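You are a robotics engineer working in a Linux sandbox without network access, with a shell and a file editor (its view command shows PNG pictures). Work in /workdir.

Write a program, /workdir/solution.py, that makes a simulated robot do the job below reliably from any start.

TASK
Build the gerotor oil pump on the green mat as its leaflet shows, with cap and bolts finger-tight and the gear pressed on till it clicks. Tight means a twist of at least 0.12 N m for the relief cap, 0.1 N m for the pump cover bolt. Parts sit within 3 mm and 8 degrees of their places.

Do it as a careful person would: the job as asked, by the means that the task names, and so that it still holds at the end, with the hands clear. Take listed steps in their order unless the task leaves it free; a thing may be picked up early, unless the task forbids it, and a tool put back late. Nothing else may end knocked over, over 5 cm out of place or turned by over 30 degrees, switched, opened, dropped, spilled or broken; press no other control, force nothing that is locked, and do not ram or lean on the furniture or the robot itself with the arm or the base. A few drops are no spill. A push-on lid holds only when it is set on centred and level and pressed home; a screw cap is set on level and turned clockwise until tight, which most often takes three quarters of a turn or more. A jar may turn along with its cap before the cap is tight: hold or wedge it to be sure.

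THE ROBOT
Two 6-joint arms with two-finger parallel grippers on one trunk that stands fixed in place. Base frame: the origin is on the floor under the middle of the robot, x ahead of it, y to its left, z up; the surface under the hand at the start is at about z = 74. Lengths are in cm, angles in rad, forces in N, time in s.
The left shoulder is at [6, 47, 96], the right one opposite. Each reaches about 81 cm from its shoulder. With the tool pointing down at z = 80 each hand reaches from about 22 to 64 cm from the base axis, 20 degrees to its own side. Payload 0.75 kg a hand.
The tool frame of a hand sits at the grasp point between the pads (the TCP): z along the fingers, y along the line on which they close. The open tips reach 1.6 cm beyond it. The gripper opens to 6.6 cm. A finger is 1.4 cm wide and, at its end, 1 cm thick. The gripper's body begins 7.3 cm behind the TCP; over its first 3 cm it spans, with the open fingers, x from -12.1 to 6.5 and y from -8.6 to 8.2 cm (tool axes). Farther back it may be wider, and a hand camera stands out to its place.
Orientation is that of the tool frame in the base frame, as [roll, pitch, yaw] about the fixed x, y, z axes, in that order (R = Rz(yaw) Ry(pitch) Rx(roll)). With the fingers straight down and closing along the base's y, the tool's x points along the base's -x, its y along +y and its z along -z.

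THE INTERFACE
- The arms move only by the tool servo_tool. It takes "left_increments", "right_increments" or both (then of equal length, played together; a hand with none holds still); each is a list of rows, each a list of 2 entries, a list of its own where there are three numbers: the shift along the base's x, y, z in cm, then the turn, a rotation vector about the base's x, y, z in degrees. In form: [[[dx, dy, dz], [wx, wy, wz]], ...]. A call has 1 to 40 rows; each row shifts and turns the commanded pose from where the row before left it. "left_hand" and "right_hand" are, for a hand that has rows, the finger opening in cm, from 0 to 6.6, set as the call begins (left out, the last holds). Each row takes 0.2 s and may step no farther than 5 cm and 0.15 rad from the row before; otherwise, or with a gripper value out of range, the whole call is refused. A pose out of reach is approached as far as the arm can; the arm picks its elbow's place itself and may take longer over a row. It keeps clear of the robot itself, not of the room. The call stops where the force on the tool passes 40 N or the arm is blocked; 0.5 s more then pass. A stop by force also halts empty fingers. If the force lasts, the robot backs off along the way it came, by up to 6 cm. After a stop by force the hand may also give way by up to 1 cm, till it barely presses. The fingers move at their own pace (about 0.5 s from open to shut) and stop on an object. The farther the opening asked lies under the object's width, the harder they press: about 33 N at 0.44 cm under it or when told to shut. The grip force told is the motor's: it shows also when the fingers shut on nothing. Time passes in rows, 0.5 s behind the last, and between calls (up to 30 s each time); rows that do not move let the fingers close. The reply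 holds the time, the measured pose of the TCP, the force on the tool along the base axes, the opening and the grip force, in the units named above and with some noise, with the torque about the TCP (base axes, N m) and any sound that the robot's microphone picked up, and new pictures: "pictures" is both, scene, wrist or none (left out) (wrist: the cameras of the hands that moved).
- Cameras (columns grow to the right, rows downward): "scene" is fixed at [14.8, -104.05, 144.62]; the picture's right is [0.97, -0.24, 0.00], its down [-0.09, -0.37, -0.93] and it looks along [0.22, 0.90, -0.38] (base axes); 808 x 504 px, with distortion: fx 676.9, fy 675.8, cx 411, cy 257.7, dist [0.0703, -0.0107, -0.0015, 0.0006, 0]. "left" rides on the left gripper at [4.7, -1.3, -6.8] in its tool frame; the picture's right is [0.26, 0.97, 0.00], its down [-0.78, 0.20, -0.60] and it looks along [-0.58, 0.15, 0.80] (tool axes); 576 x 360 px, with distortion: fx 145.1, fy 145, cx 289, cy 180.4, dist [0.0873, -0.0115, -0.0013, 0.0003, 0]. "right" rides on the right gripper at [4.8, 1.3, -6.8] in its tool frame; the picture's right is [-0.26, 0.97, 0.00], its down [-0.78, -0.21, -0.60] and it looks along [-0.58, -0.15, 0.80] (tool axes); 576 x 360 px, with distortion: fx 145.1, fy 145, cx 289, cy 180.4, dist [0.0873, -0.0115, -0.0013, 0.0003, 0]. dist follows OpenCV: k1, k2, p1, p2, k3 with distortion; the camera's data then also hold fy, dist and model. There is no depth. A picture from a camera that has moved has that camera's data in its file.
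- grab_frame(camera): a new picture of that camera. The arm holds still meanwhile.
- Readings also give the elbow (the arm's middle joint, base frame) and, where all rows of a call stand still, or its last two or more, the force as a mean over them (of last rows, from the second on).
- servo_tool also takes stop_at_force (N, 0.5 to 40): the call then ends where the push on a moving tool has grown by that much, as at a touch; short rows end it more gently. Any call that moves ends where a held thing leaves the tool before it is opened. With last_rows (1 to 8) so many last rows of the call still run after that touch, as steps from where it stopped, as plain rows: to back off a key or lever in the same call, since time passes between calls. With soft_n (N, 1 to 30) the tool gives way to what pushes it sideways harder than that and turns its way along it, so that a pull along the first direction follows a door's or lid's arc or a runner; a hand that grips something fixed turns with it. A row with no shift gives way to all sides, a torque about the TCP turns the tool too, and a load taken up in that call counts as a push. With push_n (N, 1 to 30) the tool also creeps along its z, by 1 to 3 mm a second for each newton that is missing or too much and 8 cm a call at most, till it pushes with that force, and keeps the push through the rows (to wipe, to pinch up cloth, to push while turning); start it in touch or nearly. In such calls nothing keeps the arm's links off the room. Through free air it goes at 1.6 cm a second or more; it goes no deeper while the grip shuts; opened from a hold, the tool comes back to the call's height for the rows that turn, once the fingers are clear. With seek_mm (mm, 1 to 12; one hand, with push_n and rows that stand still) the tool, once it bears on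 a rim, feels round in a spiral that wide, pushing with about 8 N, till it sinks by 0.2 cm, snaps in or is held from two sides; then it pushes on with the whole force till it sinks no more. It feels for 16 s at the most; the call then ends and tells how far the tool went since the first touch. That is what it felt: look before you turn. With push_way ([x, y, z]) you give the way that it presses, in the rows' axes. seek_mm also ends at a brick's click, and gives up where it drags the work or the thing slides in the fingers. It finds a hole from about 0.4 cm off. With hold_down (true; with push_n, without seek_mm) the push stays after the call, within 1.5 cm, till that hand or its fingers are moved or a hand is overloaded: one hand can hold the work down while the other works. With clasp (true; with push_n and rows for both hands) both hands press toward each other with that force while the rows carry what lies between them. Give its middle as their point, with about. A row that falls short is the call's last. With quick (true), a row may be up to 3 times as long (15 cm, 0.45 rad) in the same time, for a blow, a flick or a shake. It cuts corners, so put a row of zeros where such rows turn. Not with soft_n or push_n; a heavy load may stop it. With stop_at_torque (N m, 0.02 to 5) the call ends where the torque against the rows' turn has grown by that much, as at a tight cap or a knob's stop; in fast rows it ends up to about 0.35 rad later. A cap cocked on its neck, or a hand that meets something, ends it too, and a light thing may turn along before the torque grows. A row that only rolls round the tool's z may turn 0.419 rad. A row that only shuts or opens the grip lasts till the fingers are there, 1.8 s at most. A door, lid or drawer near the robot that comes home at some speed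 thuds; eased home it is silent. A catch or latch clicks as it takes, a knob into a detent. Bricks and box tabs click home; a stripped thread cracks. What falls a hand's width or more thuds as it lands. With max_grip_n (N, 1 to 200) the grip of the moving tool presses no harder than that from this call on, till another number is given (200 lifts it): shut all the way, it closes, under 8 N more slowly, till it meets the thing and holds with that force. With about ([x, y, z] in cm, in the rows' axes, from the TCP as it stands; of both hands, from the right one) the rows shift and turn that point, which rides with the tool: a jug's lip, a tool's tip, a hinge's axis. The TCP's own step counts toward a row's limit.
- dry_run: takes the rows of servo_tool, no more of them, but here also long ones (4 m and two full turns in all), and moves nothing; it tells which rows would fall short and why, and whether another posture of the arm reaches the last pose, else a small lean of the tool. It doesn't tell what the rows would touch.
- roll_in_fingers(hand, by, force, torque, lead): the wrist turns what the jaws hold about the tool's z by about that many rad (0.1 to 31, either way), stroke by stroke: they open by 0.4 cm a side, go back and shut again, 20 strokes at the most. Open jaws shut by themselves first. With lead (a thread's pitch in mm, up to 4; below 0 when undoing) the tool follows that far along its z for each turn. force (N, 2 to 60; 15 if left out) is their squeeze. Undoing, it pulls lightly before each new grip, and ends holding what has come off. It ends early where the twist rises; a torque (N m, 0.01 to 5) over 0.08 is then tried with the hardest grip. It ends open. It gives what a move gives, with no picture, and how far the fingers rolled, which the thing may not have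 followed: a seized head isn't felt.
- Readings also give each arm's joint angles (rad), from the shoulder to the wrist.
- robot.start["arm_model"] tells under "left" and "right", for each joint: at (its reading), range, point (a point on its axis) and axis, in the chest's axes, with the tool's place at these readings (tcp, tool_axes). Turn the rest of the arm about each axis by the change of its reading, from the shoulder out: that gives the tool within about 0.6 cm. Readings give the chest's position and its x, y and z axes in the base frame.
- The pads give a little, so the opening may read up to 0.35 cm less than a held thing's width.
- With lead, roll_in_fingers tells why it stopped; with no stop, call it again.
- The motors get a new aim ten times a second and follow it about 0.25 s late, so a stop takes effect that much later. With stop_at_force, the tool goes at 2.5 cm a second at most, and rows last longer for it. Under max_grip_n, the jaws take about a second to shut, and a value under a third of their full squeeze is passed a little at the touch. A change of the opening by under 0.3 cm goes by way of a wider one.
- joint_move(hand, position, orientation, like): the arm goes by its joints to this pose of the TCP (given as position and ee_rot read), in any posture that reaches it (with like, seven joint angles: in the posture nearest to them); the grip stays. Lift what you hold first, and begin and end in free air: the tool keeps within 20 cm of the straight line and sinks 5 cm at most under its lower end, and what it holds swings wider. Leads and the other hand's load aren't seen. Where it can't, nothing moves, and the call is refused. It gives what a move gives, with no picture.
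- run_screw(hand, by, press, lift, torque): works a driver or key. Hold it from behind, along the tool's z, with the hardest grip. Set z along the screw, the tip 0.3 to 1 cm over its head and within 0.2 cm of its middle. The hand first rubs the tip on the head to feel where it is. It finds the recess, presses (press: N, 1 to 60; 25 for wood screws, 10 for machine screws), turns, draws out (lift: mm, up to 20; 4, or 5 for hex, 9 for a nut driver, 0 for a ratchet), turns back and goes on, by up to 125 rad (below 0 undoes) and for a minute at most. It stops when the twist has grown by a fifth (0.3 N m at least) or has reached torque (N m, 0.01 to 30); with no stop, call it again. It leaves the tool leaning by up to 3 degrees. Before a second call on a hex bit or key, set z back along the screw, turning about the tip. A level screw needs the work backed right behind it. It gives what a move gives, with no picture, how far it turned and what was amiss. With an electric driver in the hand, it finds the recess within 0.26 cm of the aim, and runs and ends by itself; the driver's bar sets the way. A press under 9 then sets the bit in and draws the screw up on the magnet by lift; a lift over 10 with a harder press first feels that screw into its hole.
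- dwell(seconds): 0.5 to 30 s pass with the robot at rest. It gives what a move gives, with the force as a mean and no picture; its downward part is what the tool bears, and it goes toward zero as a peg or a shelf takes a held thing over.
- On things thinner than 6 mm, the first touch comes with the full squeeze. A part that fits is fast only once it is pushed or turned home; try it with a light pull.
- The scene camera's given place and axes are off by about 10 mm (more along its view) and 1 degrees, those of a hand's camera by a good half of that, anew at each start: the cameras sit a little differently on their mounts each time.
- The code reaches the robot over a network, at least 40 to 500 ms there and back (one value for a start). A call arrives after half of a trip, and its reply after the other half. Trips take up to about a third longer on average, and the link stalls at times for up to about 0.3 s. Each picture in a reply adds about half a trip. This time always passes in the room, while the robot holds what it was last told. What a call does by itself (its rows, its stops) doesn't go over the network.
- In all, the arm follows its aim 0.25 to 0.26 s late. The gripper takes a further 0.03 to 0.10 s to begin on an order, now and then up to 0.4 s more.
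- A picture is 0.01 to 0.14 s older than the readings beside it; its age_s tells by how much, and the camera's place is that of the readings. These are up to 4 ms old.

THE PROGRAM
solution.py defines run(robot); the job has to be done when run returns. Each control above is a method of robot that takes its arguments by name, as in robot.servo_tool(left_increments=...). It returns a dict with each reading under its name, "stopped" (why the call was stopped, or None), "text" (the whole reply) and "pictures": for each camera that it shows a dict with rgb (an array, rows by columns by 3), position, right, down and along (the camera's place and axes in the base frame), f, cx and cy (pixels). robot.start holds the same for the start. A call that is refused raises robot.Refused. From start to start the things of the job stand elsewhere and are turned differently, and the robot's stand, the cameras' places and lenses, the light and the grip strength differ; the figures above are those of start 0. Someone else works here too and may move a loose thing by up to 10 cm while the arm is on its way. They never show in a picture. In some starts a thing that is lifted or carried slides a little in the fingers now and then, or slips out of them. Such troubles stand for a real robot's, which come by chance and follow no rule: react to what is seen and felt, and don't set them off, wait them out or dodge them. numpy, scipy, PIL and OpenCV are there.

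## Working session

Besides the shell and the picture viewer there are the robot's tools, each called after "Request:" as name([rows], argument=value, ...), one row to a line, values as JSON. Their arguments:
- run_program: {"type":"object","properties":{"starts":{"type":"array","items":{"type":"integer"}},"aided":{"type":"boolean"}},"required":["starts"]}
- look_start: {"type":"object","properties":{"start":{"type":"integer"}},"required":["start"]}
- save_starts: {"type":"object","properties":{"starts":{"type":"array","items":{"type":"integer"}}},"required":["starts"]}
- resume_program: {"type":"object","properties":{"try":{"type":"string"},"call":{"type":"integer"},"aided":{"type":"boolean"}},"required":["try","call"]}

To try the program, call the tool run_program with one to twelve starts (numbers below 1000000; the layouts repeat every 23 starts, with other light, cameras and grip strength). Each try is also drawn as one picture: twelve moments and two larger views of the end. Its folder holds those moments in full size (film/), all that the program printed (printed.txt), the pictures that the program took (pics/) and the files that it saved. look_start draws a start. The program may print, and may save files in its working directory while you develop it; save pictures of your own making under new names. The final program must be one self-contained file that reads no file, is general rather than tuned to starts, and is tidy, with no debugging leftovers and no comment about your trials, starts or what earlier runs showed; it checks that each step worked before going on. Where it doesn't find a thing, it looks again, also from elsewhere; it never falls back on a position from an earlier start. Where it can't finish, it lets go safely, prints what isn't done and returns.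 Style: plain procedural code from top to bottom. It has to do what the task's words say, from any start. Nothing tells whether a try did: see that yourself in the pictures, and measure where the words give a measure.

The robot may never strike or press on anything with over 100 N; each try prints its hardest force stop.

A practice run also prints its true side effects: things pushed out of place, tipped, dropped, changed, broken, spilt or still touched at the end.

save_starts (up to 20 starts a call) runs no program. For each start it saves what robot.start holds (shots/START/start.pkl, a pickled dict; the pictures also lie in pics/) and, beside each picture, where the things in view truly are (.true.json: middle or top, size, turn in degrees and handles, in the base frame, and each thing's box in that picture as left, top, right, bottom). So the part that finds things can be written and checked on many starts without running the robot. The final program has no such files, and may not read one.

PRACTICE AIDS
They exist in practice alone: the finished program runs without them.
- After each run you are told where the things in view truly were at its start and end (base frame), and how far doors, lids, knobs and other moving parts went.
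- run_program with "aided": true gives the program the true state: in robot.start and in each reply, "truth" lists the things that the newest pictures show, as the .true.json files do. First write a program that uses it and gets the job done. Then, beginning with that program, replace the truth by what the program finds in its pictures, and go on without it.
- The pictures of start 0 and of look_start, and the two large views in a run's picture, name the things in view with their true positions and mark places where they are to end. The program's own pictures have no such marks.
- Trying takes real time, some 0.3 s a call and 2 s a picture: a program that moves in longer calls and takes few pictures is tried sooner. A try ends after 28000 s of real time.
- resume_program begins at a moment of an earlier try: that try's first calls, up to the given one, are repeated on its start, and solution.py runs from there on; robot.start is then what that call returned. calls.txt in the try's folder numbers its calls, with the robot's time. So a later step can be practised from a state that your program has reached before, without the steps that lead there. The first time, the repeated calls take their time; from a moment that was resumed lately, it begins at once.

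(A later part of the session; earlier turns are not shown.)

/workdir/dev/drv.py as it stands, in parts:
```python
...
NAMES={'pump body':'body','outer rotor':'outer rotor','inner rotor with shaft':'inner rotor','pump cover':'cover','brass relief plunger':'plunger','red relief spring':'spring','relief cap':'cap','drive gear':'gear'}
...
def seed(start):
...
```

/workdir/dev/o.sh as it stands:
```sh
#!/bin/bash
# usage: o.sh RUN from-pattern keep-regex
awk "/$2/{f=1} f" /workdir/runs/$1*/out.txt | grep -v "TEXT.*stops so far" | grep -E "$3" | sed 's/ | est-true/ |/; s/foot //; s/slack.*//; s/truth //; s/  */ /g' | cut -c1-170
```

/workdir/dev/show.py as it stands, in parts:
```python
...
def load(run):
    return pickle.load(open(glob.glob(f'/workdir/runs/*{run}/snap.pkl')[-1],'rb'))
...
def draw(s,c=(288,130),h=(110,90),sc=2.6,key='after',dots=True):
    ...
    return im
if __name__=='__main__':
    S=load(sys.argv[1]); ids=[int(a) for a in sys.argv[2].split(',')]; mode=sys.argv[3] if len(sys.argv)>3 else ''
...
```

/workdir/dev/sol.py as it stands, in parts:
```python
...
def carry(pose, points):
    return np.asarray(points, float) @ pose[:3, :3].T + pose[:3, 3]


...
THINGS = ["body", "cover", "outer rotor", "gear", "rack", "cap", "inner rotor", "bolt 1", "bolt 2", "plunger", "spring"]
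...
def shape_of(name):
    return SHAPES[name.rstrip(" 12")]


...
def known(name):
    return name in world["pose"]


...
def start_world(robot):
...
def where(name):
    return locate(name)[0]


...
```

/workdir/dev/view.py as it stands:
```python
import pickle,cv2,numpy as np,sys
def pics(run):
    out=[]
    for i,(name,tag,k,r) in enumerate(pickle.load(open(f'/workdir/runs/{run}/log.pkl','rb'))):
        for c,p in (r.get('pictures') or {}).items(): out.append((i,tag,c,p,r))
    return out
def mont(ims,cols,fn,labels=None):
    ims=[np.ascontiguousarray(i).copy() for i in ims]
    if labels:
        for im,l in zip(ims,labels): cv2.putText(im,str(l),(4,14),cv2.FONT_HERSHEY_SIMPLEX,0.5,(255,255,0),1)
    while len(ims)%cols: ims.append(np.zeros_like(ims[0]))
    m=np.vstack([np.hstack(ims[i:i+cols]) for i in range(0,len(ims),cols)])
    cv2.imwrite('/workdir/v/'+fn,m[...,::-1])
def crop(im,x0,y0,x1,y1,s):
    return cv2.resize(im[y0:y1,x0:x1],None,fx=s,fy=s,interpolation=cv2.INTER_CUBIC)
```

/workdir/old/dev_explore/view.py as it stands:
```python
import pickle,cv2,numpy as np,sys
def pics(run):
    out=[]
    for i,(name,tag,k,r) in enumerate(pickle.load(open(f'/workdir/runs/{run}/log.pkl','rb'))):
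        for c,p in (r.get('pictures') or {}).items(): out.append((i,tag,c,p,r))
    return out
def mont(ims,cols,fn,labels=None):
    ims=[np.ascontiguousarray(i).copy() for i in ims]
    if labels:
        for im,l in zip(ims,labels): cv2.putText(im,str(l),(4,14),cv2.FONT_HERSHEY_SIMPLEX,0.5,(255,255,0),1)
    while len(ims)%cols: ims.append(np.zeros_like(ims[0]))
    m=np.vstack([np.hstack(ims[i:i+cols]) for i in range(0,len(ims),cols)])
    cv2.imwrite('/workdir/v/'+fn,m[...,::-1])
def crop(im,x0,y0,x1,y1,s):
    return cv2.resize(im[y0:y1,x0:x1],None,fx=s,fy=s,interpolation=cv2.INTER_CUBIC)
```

Request:
run_program(starts=[29,6,75], aided=true)

```text
start 29: the program ran to its end; ended at 168 s after 121 calls; force stops 0; side effects: none; picture: runs/017_start29/film.png
truly, at the start (base frame, cm): pump body middle [45.1, 7.1, 76.0], turned 30.0 degrees; outer rotor middle [46.3, 26.2, 74.7], turned -68.0 degrees; inner rotor with shaft middle [32.5, 25.1, 78.2], turned -65.0 degrees; pump cover middle [59.0, 27.4, 75.0], turned 179.0 degrees; brass relief plunger middle [30.6, -6.2, 74.8], turned -97.0 degrees; red relief spring middle [32.5, 5.6, 76.1], turned -90.0 degrees; pump cover bolt middle [32.5, 17.1, 75.8], turned -90.0 degrees; pump cover bolt middle [32.5, 11.6, 75.8], turned -90.0 degrees; relief cap middle [36.9, -11.1, 74.9], turned -17.0 degrees; drive gear middle [45.5, -9.2, 74.9], turned 98.0 degrees; fuel injector middle [37.8, -17.2, 78.3], turned -90.0 degrees; fuel injector middle [37.8, -22.2, 78.3], turned -90.0 degrees; injector grommet middle [31.0, -16.7, 74.7], turned -90.0 degrees; injector grommet middle [31.0, -21.7, 74.7], turned -90.0 degrees; fuel injector middle [37.8, -27.2, 78.3], turned -90.0 degrees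; injector grommet middle [31.0, -26.7, 74.7], turned -90.0 degrees
truly, at the end (base frame, cm): pump body middle [44.3, 6.7, 76.0], turned 18.0 degrees; outer rotor middle [46.3, 26.2, 74.7], turned -68.0 degrees; inner rotor with shaft middle [32.5, 25.1, 78.2], turned -65.0 degrees; pump cover middle [59.0, 27.4, 75.0], turned 179.0 degrees; brass relief plunger middle [30.6, -6.2, 74.8], turned -97.0 degrees; red relief spring middle [32.5, 5.6, 76.1], turned -90.0 degrees; pump cover bolt middle [32.5, 17.1, 75.8], turned -90.0 degrees; pump cover bolt middle [32.5, 11.6, 75.8], turned -90.0 degrees; relief cap middle [38.7, 10.6, 74.9], turned -30.0 degrees; drive gear middle [45.5, -9.2, 74.9], turned 98.0 degrees; fuel injector middle [37.8, -17.2, 78.3], turned -90.0 degrees; fuel injector middle [37.8, -32.2, 78.3], turned -90.0 degrees; rail spacer middle [31.0, -37.2, 76.0], turned -90.0 degrees; fuel injector middle [37.8, -27.2, 78.3], turned -90.0 degrees; injector grommet middle [31.0, -16.7, 74.7], turned -90.0 degrees; rail spacer middle [31.0, -42.4, 76.0], turned -90.0 degrees

start 6: the program ran to its end; ended at 348 s after 188 calls; force stops 0; side effects: op cap is still touched; picture: runs/017_start6/film.png
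truly, at the start (base frame, cm): pump body middle [45.1, 7.0, 76.0], turned 30.0 degrees; outer rotor middle [46.3, 26.2, 74.7], turned -68.0 degrees; inner rotor with shaft middle [32.5, 25.1, 78.2], turned -65.0 degrees; pump cover middle [59.0, 27.4, 75.0], turned 179.0 degrees; brass relief plunger middle [30.6, -6.2, 74.8], turned -97.0 degrees; red relief spring middle [32.5, 5.5, 76.1], turned -90.0 degrees; pump cover bolt middle [32.5, 17.0, 75.8], turned -90.0 degrees; pump cover bolt middle [32.5, 11.5, 75.8], turned -90.0 degrees; relief cap middle [36.9, -11.1, 74.9], turned -17.0 degrees; drive gear middle [45.5, -9.2, 74.9], turned 98.0 degrees; fuel injector middle [37.8, -17.2, 78.3], turned -90.0 degrees; fuel injector middle [37.8, -22.2, 78.3], turned -90.0 degrees; injector grommet middle [31.0, -16.8, 74.7], turned -90.0 degrees; injector grommet middle [31.0, -21.8, 74.7], turned -90.0 degrees; fuel injector middle [37.8, -27.2, 78.3], turned -90.0 degrees; injector grommet middle [31.0, -26.8, 74.7], turned -90.0 degrees
truly, at the end (base frame, cm): pump body middle [44.0, 7.5, 76.2], turned 31.0 degrees; outer rotor middle [46.3, 26.2, 74.7], turned -68.0 degrees; inner rotor with shaft middle [32.5, 25.1, 78.2], turned -65.0 degrees; pump cover middle [59.0, 27.4, 75.0], turned 179.0 degrees; pump cover bolt middle [32.5, 17.0, 75.8], turned -90.0 degrees; pump cover bolt middle [32.5, 11.5, 75.8], turned -90.0 degrees; relief cap middle [41.6, 11.6, 78.7], turned -98.0 degrees; drive gear middle [45.5, -9.2, 74.9], turned 98.0 degrees; fuel injector middle [37.8, -17.2, 78.3], turned -90.0 degrees; injector grommet middle [31.0, -16.8, 74.7], turned -90.0 degrees; fuel injector middle [37.8, -32.2, 78.3], turned -90.0 degrees; rail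 spacer middle [31.0, -37.3, 76.0], turned -90.0 degrees; fuel injector middle [37.8, -27.2, 78.3], turned -90.0 degrees; rail spacer middle [31.0, -42.5, 76.0], turned -90.0 degrees; brass pressure sensor middle [38.5, -37.6, 77.8], turned -90.0 degrees; injector grommet middle [31.0, -31.8, 74.7], turned -90.0 degrees

start 75: the program ran to its end; ended at 165 s after 104 calls; force stops 0; side effects: none; picture: runs/017_start75/film.png
truly, at the start (base frame, cm): pump body middle [45.1, 7.0, 76.0], turned 30.0 degrees; outer rotor middle [46.3, 26.2, 74.7], turned -68.0 degrees; inner rotor with shaft middle [32.5, 25.1, 78.2], turned -65.0 degrees; pump cover middle [59.0, 27.4, 75.0], turned 179.0 degrees; brass relief plunger middle [30.6, -6.2, 74.8], turned -97.0 degrees; red relief spring middle [32.5, 5.5, 76.1], turned -90.0 degrees; pump cover bolt middle [32.5, 17.0, 75.8], turned -90.0 degrees; pump cover bolt middle [32.5, 11.5, 75.8], turned -90.0 degrees; relief cap middle [36.9, -11.1, 74.9], turned -17.0 degrees; drive gear middle [45.5, -9.2, 74.9], turned 98.0 degrees; fuel injector middle [37.8, -17.2, 78.3], turned -90.0 degrees; fuel injector middle [37.8, -22.2, 78.3], turned -90.0 degrees; injector grommet middle [31.0, -16.8, 74.7], turned -90.0 degrees; injector grommet middle [31.0, -21.8, 74.7], turned -90.0 degrees; fuel injector middle [37.8, -27.2, 78.3], turned -90.0 degrees; injector grommet middle [31.0, -26.8, 74.7], turned -90.0 degrees
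truly, at the end (base frame, cm): pump body middle [44.0, 6.7, 76.0], turned 35.0 degrees; outer rotor middle [46.3, 26.2, 74.7], turned -68.0 degrees; inner rotor with shaft middle [32.5, 25.1, 78.2], turned -65.0 degrees; pump cover middle [44.9, 5.6, 77.8], turned -150.0 degrees; red relief spring middle [32.5, 5.5, 76.1], turned -90.0 degrees; pump cover bolt middle [40.6, 3.1, 78.0], turned 174.0 degrees; pump cover bolt middle [32.5, 11.5, 75.8], turned -90.0 degrees; relief cap middle [36.9, -11.1, 74.9], turned -17.0 degrees; drive gear middle [45.5, -9.2, 74.9], turned 98.0 degrees; fuel injector middle [37.8, -17.2, 78.3], turned -90.0 degrees; injector grommet middle [31.0, -16.8, 74.7], turned -90.0 degrees; fuel injector middle [37.8, -22.2, 78.3], turned -90.0 degrees; injector grommet middle [31.0, -21.8, 74.7], turned -90.0 degrees; fuel injector middle [37.8, -32.2, 78.3], turned -90.0 degrees; rail spacer middle [31.0, -37.3, 76.0], turned -90.0 degrees; fuel injector middle [37.8, -27.2, 78.3], turned -90.0 degrees
```

```bash
cd /workdir; for s in 29 6; do echo "#### $s"; dev/o.sh 017_start$s "== insert cap" "STOP|TEXT|stroke|pressed|truth|z in body|ok|down|Error" | cut -c1-130| head -26; done; echo "### 75"; dev/o.sh 017_start75 "== insert bolt" "STOP|TEXT|stroke|pressed|truth|z in body|ok|down|Error" | cut -c1-130 | head -22
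```

```text
#### 29
 cap [42.5, 11.2, 79.9] yaw 42.0 tilt 2 [78.9, 80.9] | [ 0.26 -0.01 -0.21] yaw -0.5 lean 0.3 
 body [45.1, 7.1, 76.0] yaw 30.0 tilt 0 [74.0, 78.1] | [ 0.07 -0.17 0.01] yaw -0.2 lean 0.1 
 down 0.77 tip [42.71 10.81 78.31] Fz 19.8 p 6.4 tw -0.039 lag -3 w 2.14
 cap [42.7, 10.9, 79.0] yaw 41.0 tilt 0 [78.1, 80.0] | [ 0.25 0. -0.14] yaw -0.4 lean 1.8 
 body [45.1, 7.1, 76.1] yaw 30.0 tilt 0 [74.0, 78.1] | [ 0.07 -0.18 -0.09] yaw -0.3 lean 0.1 
 pressed tip [42.66 10.82 78.3 ] Fz 10.9 p 4.2 tw -0.038 lag 5 w 2.14
 stroke 0 dq [ 6. 4. -2. 30. 20. -3117.] tip [42.34 10.96 78.16] Fz 9.8 p 1.8 tw -0.138 lag -4 w 2.14
 cap [38.7, 10.6, 74.9] yaw -30.0 tilt 180 [74.0, 75.9] | [4.01 0.57 3.97] yaw -106.6 lean 0.1 
 body [45.0, 7.1, 76.0] yaw 30.0 tilt 0 [74.0, 78.1] | [ 0.12 -0.15 0.01] yaw -0.3 lean 0.1 
 z in body 3.96 miss [ 0.4 0.3 0.38 -0.09 0.42 0. ] [-0.02 0.07 -0.09]
 pressed tip [42.37 11.14 78.14] Fz 22.9 p 13.4 tw -0.043 lag 2 w 0.02
 STOP 57 stopped in row 10 (left hand): the torque grew by the amount asked; the commanded pose is now the measured one
 stroke 1 dq [ 1. 5. 2. 10. 34. -2135.] tip [41.98 11.71 78.22] Fz 0.0 p 0.0 tw -0.019 lag -0 w 0.02
 cap [38.7, 10.6, 74.9] yaw -30.0 tilt 180 [74.0, 75.9] | [4.08 0.64 3.93] yaw 130.6 lean 0.1 
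 body [45.1, 7.0, 76.0] yaw 29.0 tilt 0 [74.0, 78.1] | [ 0.04 -0.01 0.01] yaw 0.0 lean 0.1 
 z in body 3.92 miss [ 0.86 -0.27 -0.31 -0.04 -0.06 0. ] [-0.01 0.06 -0.1 ]
 pressed tip [42.62 11.13 78.14] Fz 27.3 p 16.7 tw -0.042 lag 2 w 0.01
 cap [38.7, 10.6, 74.9] yaw -30.0 tilt 180 [74.0, 75.9] | [4.1 0.64 3.93] yaw 120.6 lean 0.1 
 body [45.0, 7.0, 76.0] yaw 27.0 tilt 0 [74.0, 78.1] | [ 0. -0.09 0.02] yaw -0.1 lean 0.1 
 z in body 3.91 miss [ 0.14 -0.12 0.2 -0. 0. -0.03] [-0.04 0.01 0.01]
 pressed tip [42.67 11.13 78.17] Fz 29.3 p 17.6 tw -0.046 lag 2 w 0.02
 cap [38.7, 10.6, 74.9] yaw -30.0 tilt 180 [74.0, 75.9] | [4.15 0.63 3.93] yaw 101.1 lean 0.1 
 body [44.7, 6.8, 76.0] yaw 23.0 tilt 0 [74.0, 78.1] | [ 0.07 -0.03 0.02] yaw 0.2 lean 0.1 
 z in body 3.91 miss [ 0.04 -0.07 0.16 -0.01 0.03 -0.05] [0.07 0.03 0.09]
 pressed tip [42.61 11.07 78.17] Fz 28.1 p 18.2 tw -0.069 lag 5 w 0.0
 cap [38.7, 10.6, 74.9] yaw -30.0 tilt 180 [74.0, 75.9] | [3.92 0.48 3.92] yaw 75.2 lean 0.1 
#### 6
 cap [42.6, 11.1, 79.9] yaw 42.0 tilt 1 [78.9, 80.8] | [ 0.2 0.03 -0.14] yaw -1.1 lean 0.1 
 body [45.1, 7.0, 76.0] yaw 29.0 tilt 0 [74.0, 78.1] | [ 0.12 -0.08 0.04] yaw 0.5 lean 0.1 
 down 0.54 tip [42.8 11.08 78.44] Fz 19.9 p 7.1 tw 0.095 lag -4 w 2.12
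 cap [42.7, 11.1, 78.8] yaw 42.0 tilt 0 [77.8, 79.7] | [ 0.21 0.03 -0.15] yaw -1.0 lean 0.9 
 body [45.1, 7.0, 76.0] yaw 30.0 tilt 0 [74.0, 78.1] | [ 0.12 -0.09 0.04] yaw -0.5 lean 0.1 
 pressed tip [42.78 11.12 78.41] Fz 13.2 p 3.9 tw 0.013 lag -5 w 2.12
 stroke 0 dq [ -4. 7. 1. 41. 6. -3134.] tip [42.78 11.37 78.04] Fz 4.7 p 0.1 tw -0.143 lag -17 w 2.13
 cap [42.3, 11.4, 78.7] yaw -137.0 tilt 0 [77.7, 79.6] | [ 0.06 -0.06 -0.07] yaw 1.7 lean 0.2 
 body [44.8, 7.3, 76.0] yaw 32.0 tilt 0 [74.0, 78.1] | [ 0.13 -0.09 0.04] yaw -0.2 lean 0.1 
 z in body 3.68 miss [-0.19 -0.07 0.46 -0.09 0.4 0.02] [-0.07 0.61 -0.53]
 pressed tip [42.19 10.83 78.65] Fz 18.6 p 9.6 tw -0.036 lag -3 w 2.13
 stroke 1 dq [ 9. 10. -9. 25. 43. -3141.] tip [41.58 10.69 78.48] Fz 20.7 p 8.4 tw -0.122 lag 1 w 2.13
 cap [41.9, 11.2, 78.6] yaw 78.0 tilt 0 [77.7, 79.6] | [ 0.03 0.01 -0.04] yaw -34.9 lean 0.2 
 body [44.3, 7.1, 76.0] yaw 31.0 tilt 0 [74.0, 78.1] | [ 0.12 -0.07 0.04] yaw -0.3 lean 0.1 
 z in body 3.62 miss [ 0.22 0.47 -0.53 0.01 -0.03 -0.03] [ 0. -0.02 0.02]
 pressed tip [41.69 11.19 78.05] Fz 21.1 p 9.6 tw -0.041 lag -2 w 2.47
 stroke 2 dq [ -1. 5. -3. 17. 8. -3141.] tip [41.99 11.26 77.89] Fz 16.2 p 8.5 tw -0.090 lag 1 w 2.46
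 cap [41.8, 11.4, 78.6] yaw -101.0 tilt 0 [77.6, 79.5] | [ 0.07 -0.04 -0.1 ] yaw -36.6 lean 0.2 
 body [44.3, 7.3, 76.0] yaw 31.0 tilt 0 [74.0, 78.1] | [ 0.04 -0.13 0.04] yaw -0.5 lean 0.1 
 z in body 3.56 miss [ 0.08 0.09 0.34 -0. -0.02 -0.03] [-0.01 -0.1 0.1 ]
 pressed tip [41.67 11.42 77.95] Fz 17.4 p 10.0 tw -0.022 lag 0 w 2.41
 stroke 3 dq [ 1. 9. -13. 12. 21. -3136.] tip [41.92 11.41 77.85] Fz 16.9 p 9.1 tw -0.092 lag 5 w 2.41
 cap [41.7, 11.6, 78.5] yaw 80.0 tilt 0 [77.5, 79.4] | [ 0.08 -0.07 -0.05] yaw -58.1 lean 0.2 
 body [44.1, 7.4, 76.0] yaw 30.0 tilt 0 [74.0, 78.1] | [ 0.12 -0.07 0.05] yaw 0.1 lean 0.1 
 z in body 3.50 miss [ 0.06 0.19 0.2 -0.01 -0.02 -0.37] [0.01 0.03 0.05]
 pressed tip [41.55 11.5 77.95] Fz 19.1 p 10.1 tw 0.044 lag -2 w 2.13
### 75
 bolt 1 [41.2, 3.7, 79.3] yaw -19.0 tilt 1 [78.0, 80.6] | [ 0.15 -0.08 -0.07] yaw 1.1 lean 0.3 
 body [45.1, 7.0, 76.0] yaw 30.0 tilt 0 [74.0, 78.1] | [ 0.05 -0.09 0.03] yaw -0.5 lean 0.1 
 down 1.53 tip [41.47 3.35 79.42] Fz 14.2 p 4.9 tw 0.030 lag -4 w 1.2
 bolt 1 [41.5, 3.4, 78.8] yaw -19.0 tilt 2 [77.4, 80.1] | [ 0.09 -0.07 -0.09] yaw 1.0 lean 1.8 
 body [45.1, 7.0, 76.1] yaw 30.0 tilt 0 [74.0, 78.1] | [ 0.05 -0.1 -0.06] yaw -0.5 lean 0.1 
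 bolt 1 [41.3, 3.7, 79.0] yaw -19.0 tilt 0 [77.7, 80.3] | [ 0.13 -0.1 -0.05] yaw 1.4 lean 0.6 
 body [45.1, 7.0, 76.0] yaw 30.0 tilt 0 [74.0, 78.1] | [ 0.04 -0.11 0.04] yaw -0.4 lean 0.1 
 down 0.78 tip [41.37 3.49 78.7 ] Fz 18.9 p 6.8 tw 0.036 lag -6 w 1.2
 bolt 1 [41.3, 3.6, 78.0] yaw -19.0 tilt 0 [76.7, 79.3] | [ 0.16 -0.04 -0.05] yaw 1.3 lean 1.0 
 body [45.0, 7.0, 76.1] yaw 30.0 tilt 0 [74.0, 78.1] | [ 0.12 -0.12 -0.06] yaw -0.3 lean 0.1 
 pressed tip [41.35 3.52 78.69] Fz 16.5 p 3.9 tw 0.002 lag 1 w 1.2
 stroke 0 dq [ 6. 6. -8. 18. 17. -2697.] tip [41.29 3.58 78.65] Fz 11.9 p 3.5 tw -0.078 lag 7 w 1.21
 bolt 1 [41.3, 3.7, 78.0] yaw -173.0 tilt 0 [76.7, 79.3] | [ 0.53 0.68 -0.08] yaw -1.0 lean 0.1 
 body [45.0, 7.0, 76.0] yaw 30.0 tilt 0 [74.0, 78.1] | [0.7 0.53 0.05] yaw -2.0 lean 0.1 
 z in body 4.13 miss [ 0.67 1.21 0.32 0.01 0.02 -0.01] [-0.02 0.02 -0.03]
 pressed tip [41.71 4.37 78.41] Fz 21.1 p 14.3 tw 0.005 lag 5 w 0.0
 STOP 98 stopped in row 5 (left hand): the torque grew by the amount asked; the commanded pose is now the measured one
 stroke 1 dq [ -5. 4. 4. 4. -18. -936.] tip [41.82 4.51 78.42] Fz 4.4 p 0.0 tw 0.098 lag -0 w 0.0
 bolt 1 [40.6, 3.1, 78.0] yaw 174.0 tilt 0 [76.7, 79.3] | [ 0.24 0.26 -0.1 ] yaw -39.4 lean 0.1 
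 body [44.0, 6.7, 76.0] yaw 35.0 tilt 0 [74.0, 78.1] | [ 0.62 -0.07 0.04] yaw -5.3 lean 0.1 
ok ['cover', 'rack', 'inner rotor', 'bolt 2', 'spring']
 bolt 1 [40.6, 3.1, 78.0] yaw 174.0 tilt 0 [76.7, 79.3] | [ 0.08 0.14 -0.1 ] yaw -40.0 lean 0.1 
```

```bash
cd /workdir; grep -n "pic" runs/017_start75/out.txt | tail -6; cd dev; python3 - <<'E'
from show import *
S=load('017_start75'); n=len(S)
mont([draw(S[n-3],key=k,c=(288,130),h=(130,90),sc=2.6) for k in ('world','after')],2,'a.png',[0,1])
E
```

```text
75:  pic 20 call 84 left body:0.45/131/0 cover:0.65/109/1 bolt 1:0.64/34/0
80:  pic 21 call 89 left body:0.44/119/3 cover:0.51/97/0 bolt 1:0.68/30/0
85:  pic 22 call 94 left body:0.63/65/12 cover:0.19/157/0 bolt 1:0.19/55/4
93:  pic 23 call 101 left body:0.38/86/6 cover:0.44/173/25 bolt 1:0.35/52/7
96:  pic 24 call 104 left body:0.44/100/1 cover:0.51/138/4 bolt 1:0.42/35/5
97:calls 104 pics 25 real 249 cpu 25 sim 165.1
```

View /workdir/v/a.png

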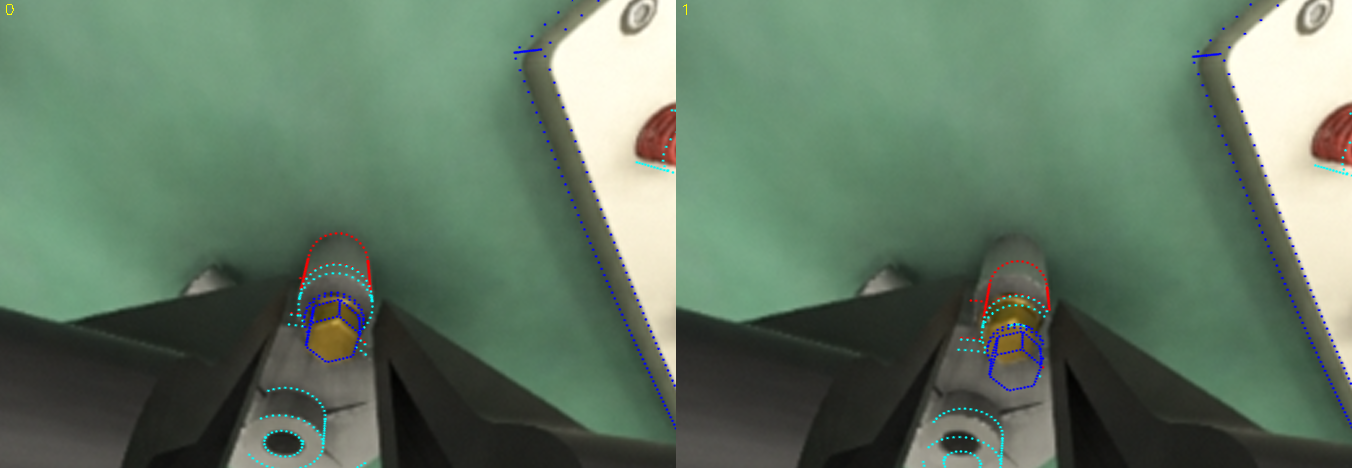

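```bash
cd /workdir/dev; cat > lay.py <<'E'
from drv import *
import drv, json, glob, sol
def things(k):
    seen={}
    for f in sorted(glob.glob(f'/workdir/shots/{k}/pics/*.true.json')):
        d=json.load(open(f)); d=d if isinstance(d,list) else d.get('things',d)
        for t in d: seen[(t['name'],tuple(t['centre']))]=t
    return list(seen.values())
class R0:
    def __init__(s,k): s.start=pickle.load(open(f'/workdir/shots/{k}/start.pkl','rb'))
def load(k):
    start_world(R0(k)); seed(k)
def top(k,sc=3.6,size=(300,300)):
    im=np.full((*size,3),255,np.uint8); px=lambda p:(int((42-p[1])*sc),int((92-p[0])*sc))
    for h,y in (('l',47),('r',-47)):
        for r in (53,72): cv2.circle(im,px((6,y)),int(r*sc),(200,200,255) if r==53 else (230,230,230),1)
    if known('rack'):
        Q=carry(where('rack'),[(-6,-7.5,0),(36,-7.5,0),(36,34.5,0),(-6,34.5,0)]); cv2.polylines(im,[np.array([px(p) for p in Q])],True,(0,160,0))
    for n in THINGS:
        if known(n):
            for p in carry(where(n),shape_of(n)['edges'][:,:3]): cv2.circle(im,px(p),0,{'cap':(255,0,0),'plunger':(200,150,0),'spring':(255,0,0),'gear':(0,0,255),'cover':(0,150,150),'outer rotor':(150,0,150)}.get(n,(0,0,0)),-1)
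    for t in things(k):
        if t['name'] not in NAMES and 'bolt' not in t['name'][-4:]: cv2.circle(im,px(t['centre']),3,(160,160,160),-1)
    cv2.putText(im,str(k),(3,14),0,.5,(0,0,0)); return im
if __name__=='__main__':
    ims=[]
    for k in range(23):
        try: load(k)
        except Exception as e: print(k,e)
        ims.append(top(k,3.0,(230,255))); print(k,[n for n in THINGS if not known(n)],end='; ')
    ims.append(ims[0]*0); cv2.imwrite('../v/a.png',np.vstack([np.hstack(ims[i:i+6]) for i in range(0,24,6)])[...,::-1])
E
python3 lay.py
```

```text
0 []; 1 []; 2 []; 3 []; 4 []; 5 []; 6 []; 7 []; 8 []; 9 []; 10 []; 11 []; 12 []; 13 []; 14 []; 15 []; 16 []; 17 []; 18 []; 19 []; 20 []; 21 []; 22 []; 
```

View /workdir/v/a.png

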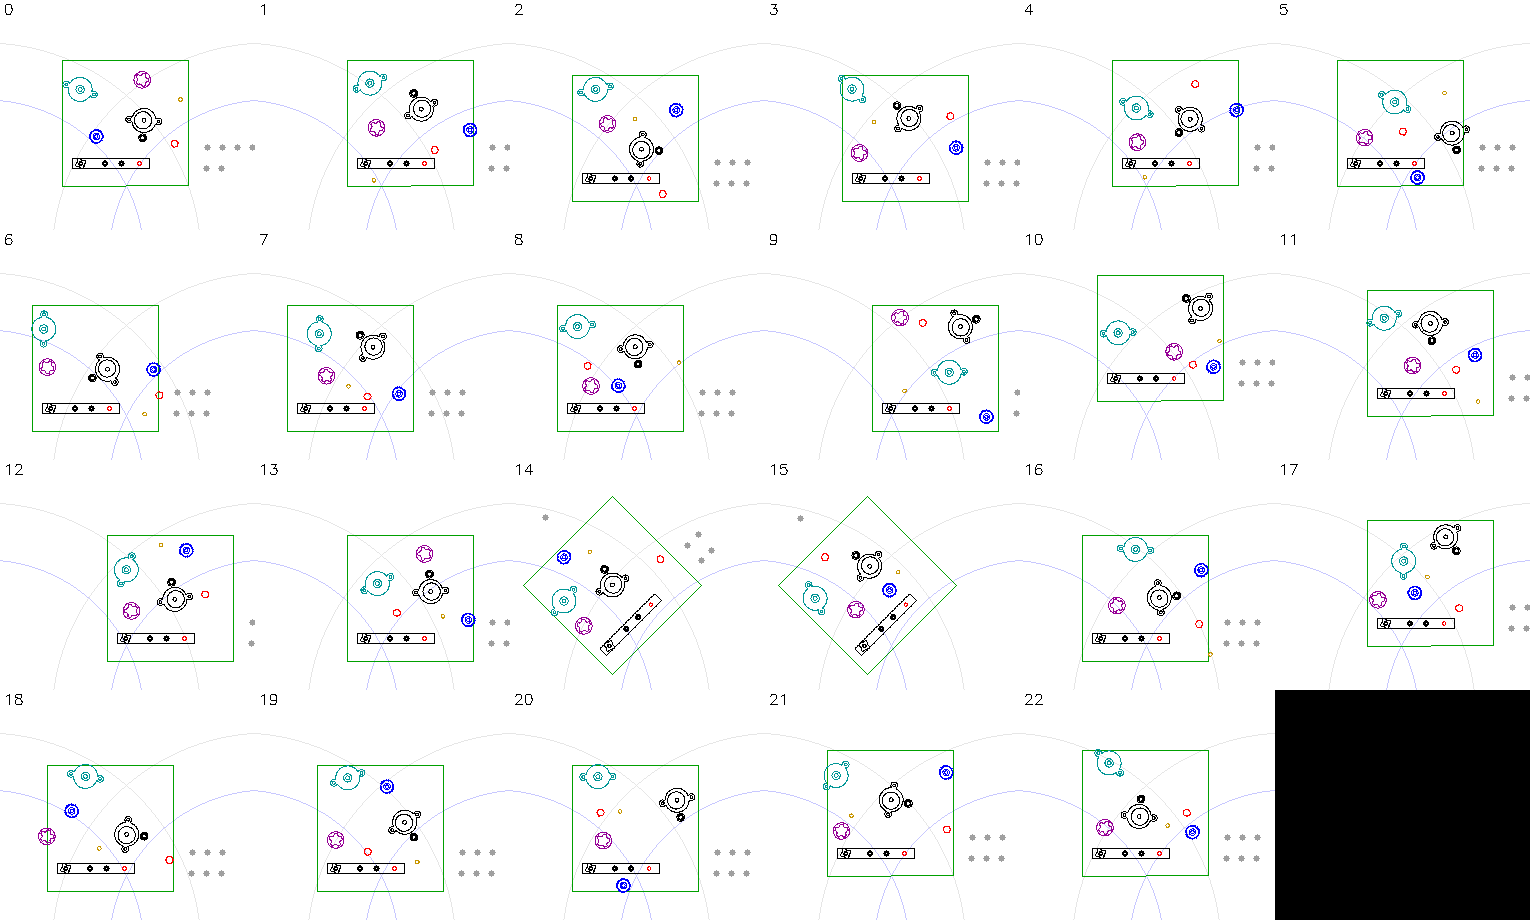

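```bash
cd /workdir; ls runs/017_start29/pics | head -8; cd dev; python3 - <<'E'
import cv2,glob,numpy as np
f=sorted(glob.glob('/workdir/runs/017_start29/pics/*left.png'))
ims=[cv2.imread(x) for x in f[:3]]+[cv2.imread('/workdir/shots/14/pics/000_left.png')]
cv2.imwrite('../v/a.png',cv2.resize(np.vstack([np.hstack(ims[:2]),np.hstack(ims[2:])]),None,fx=1.3,fy=1.3,interpolation=cv2.INTER_CUBIC))
E
```

```text
000_left.json
000_left.png
000_right.json
000_right.png
000_scene.json
000_scene.png
004_left.json
004_left.png
```

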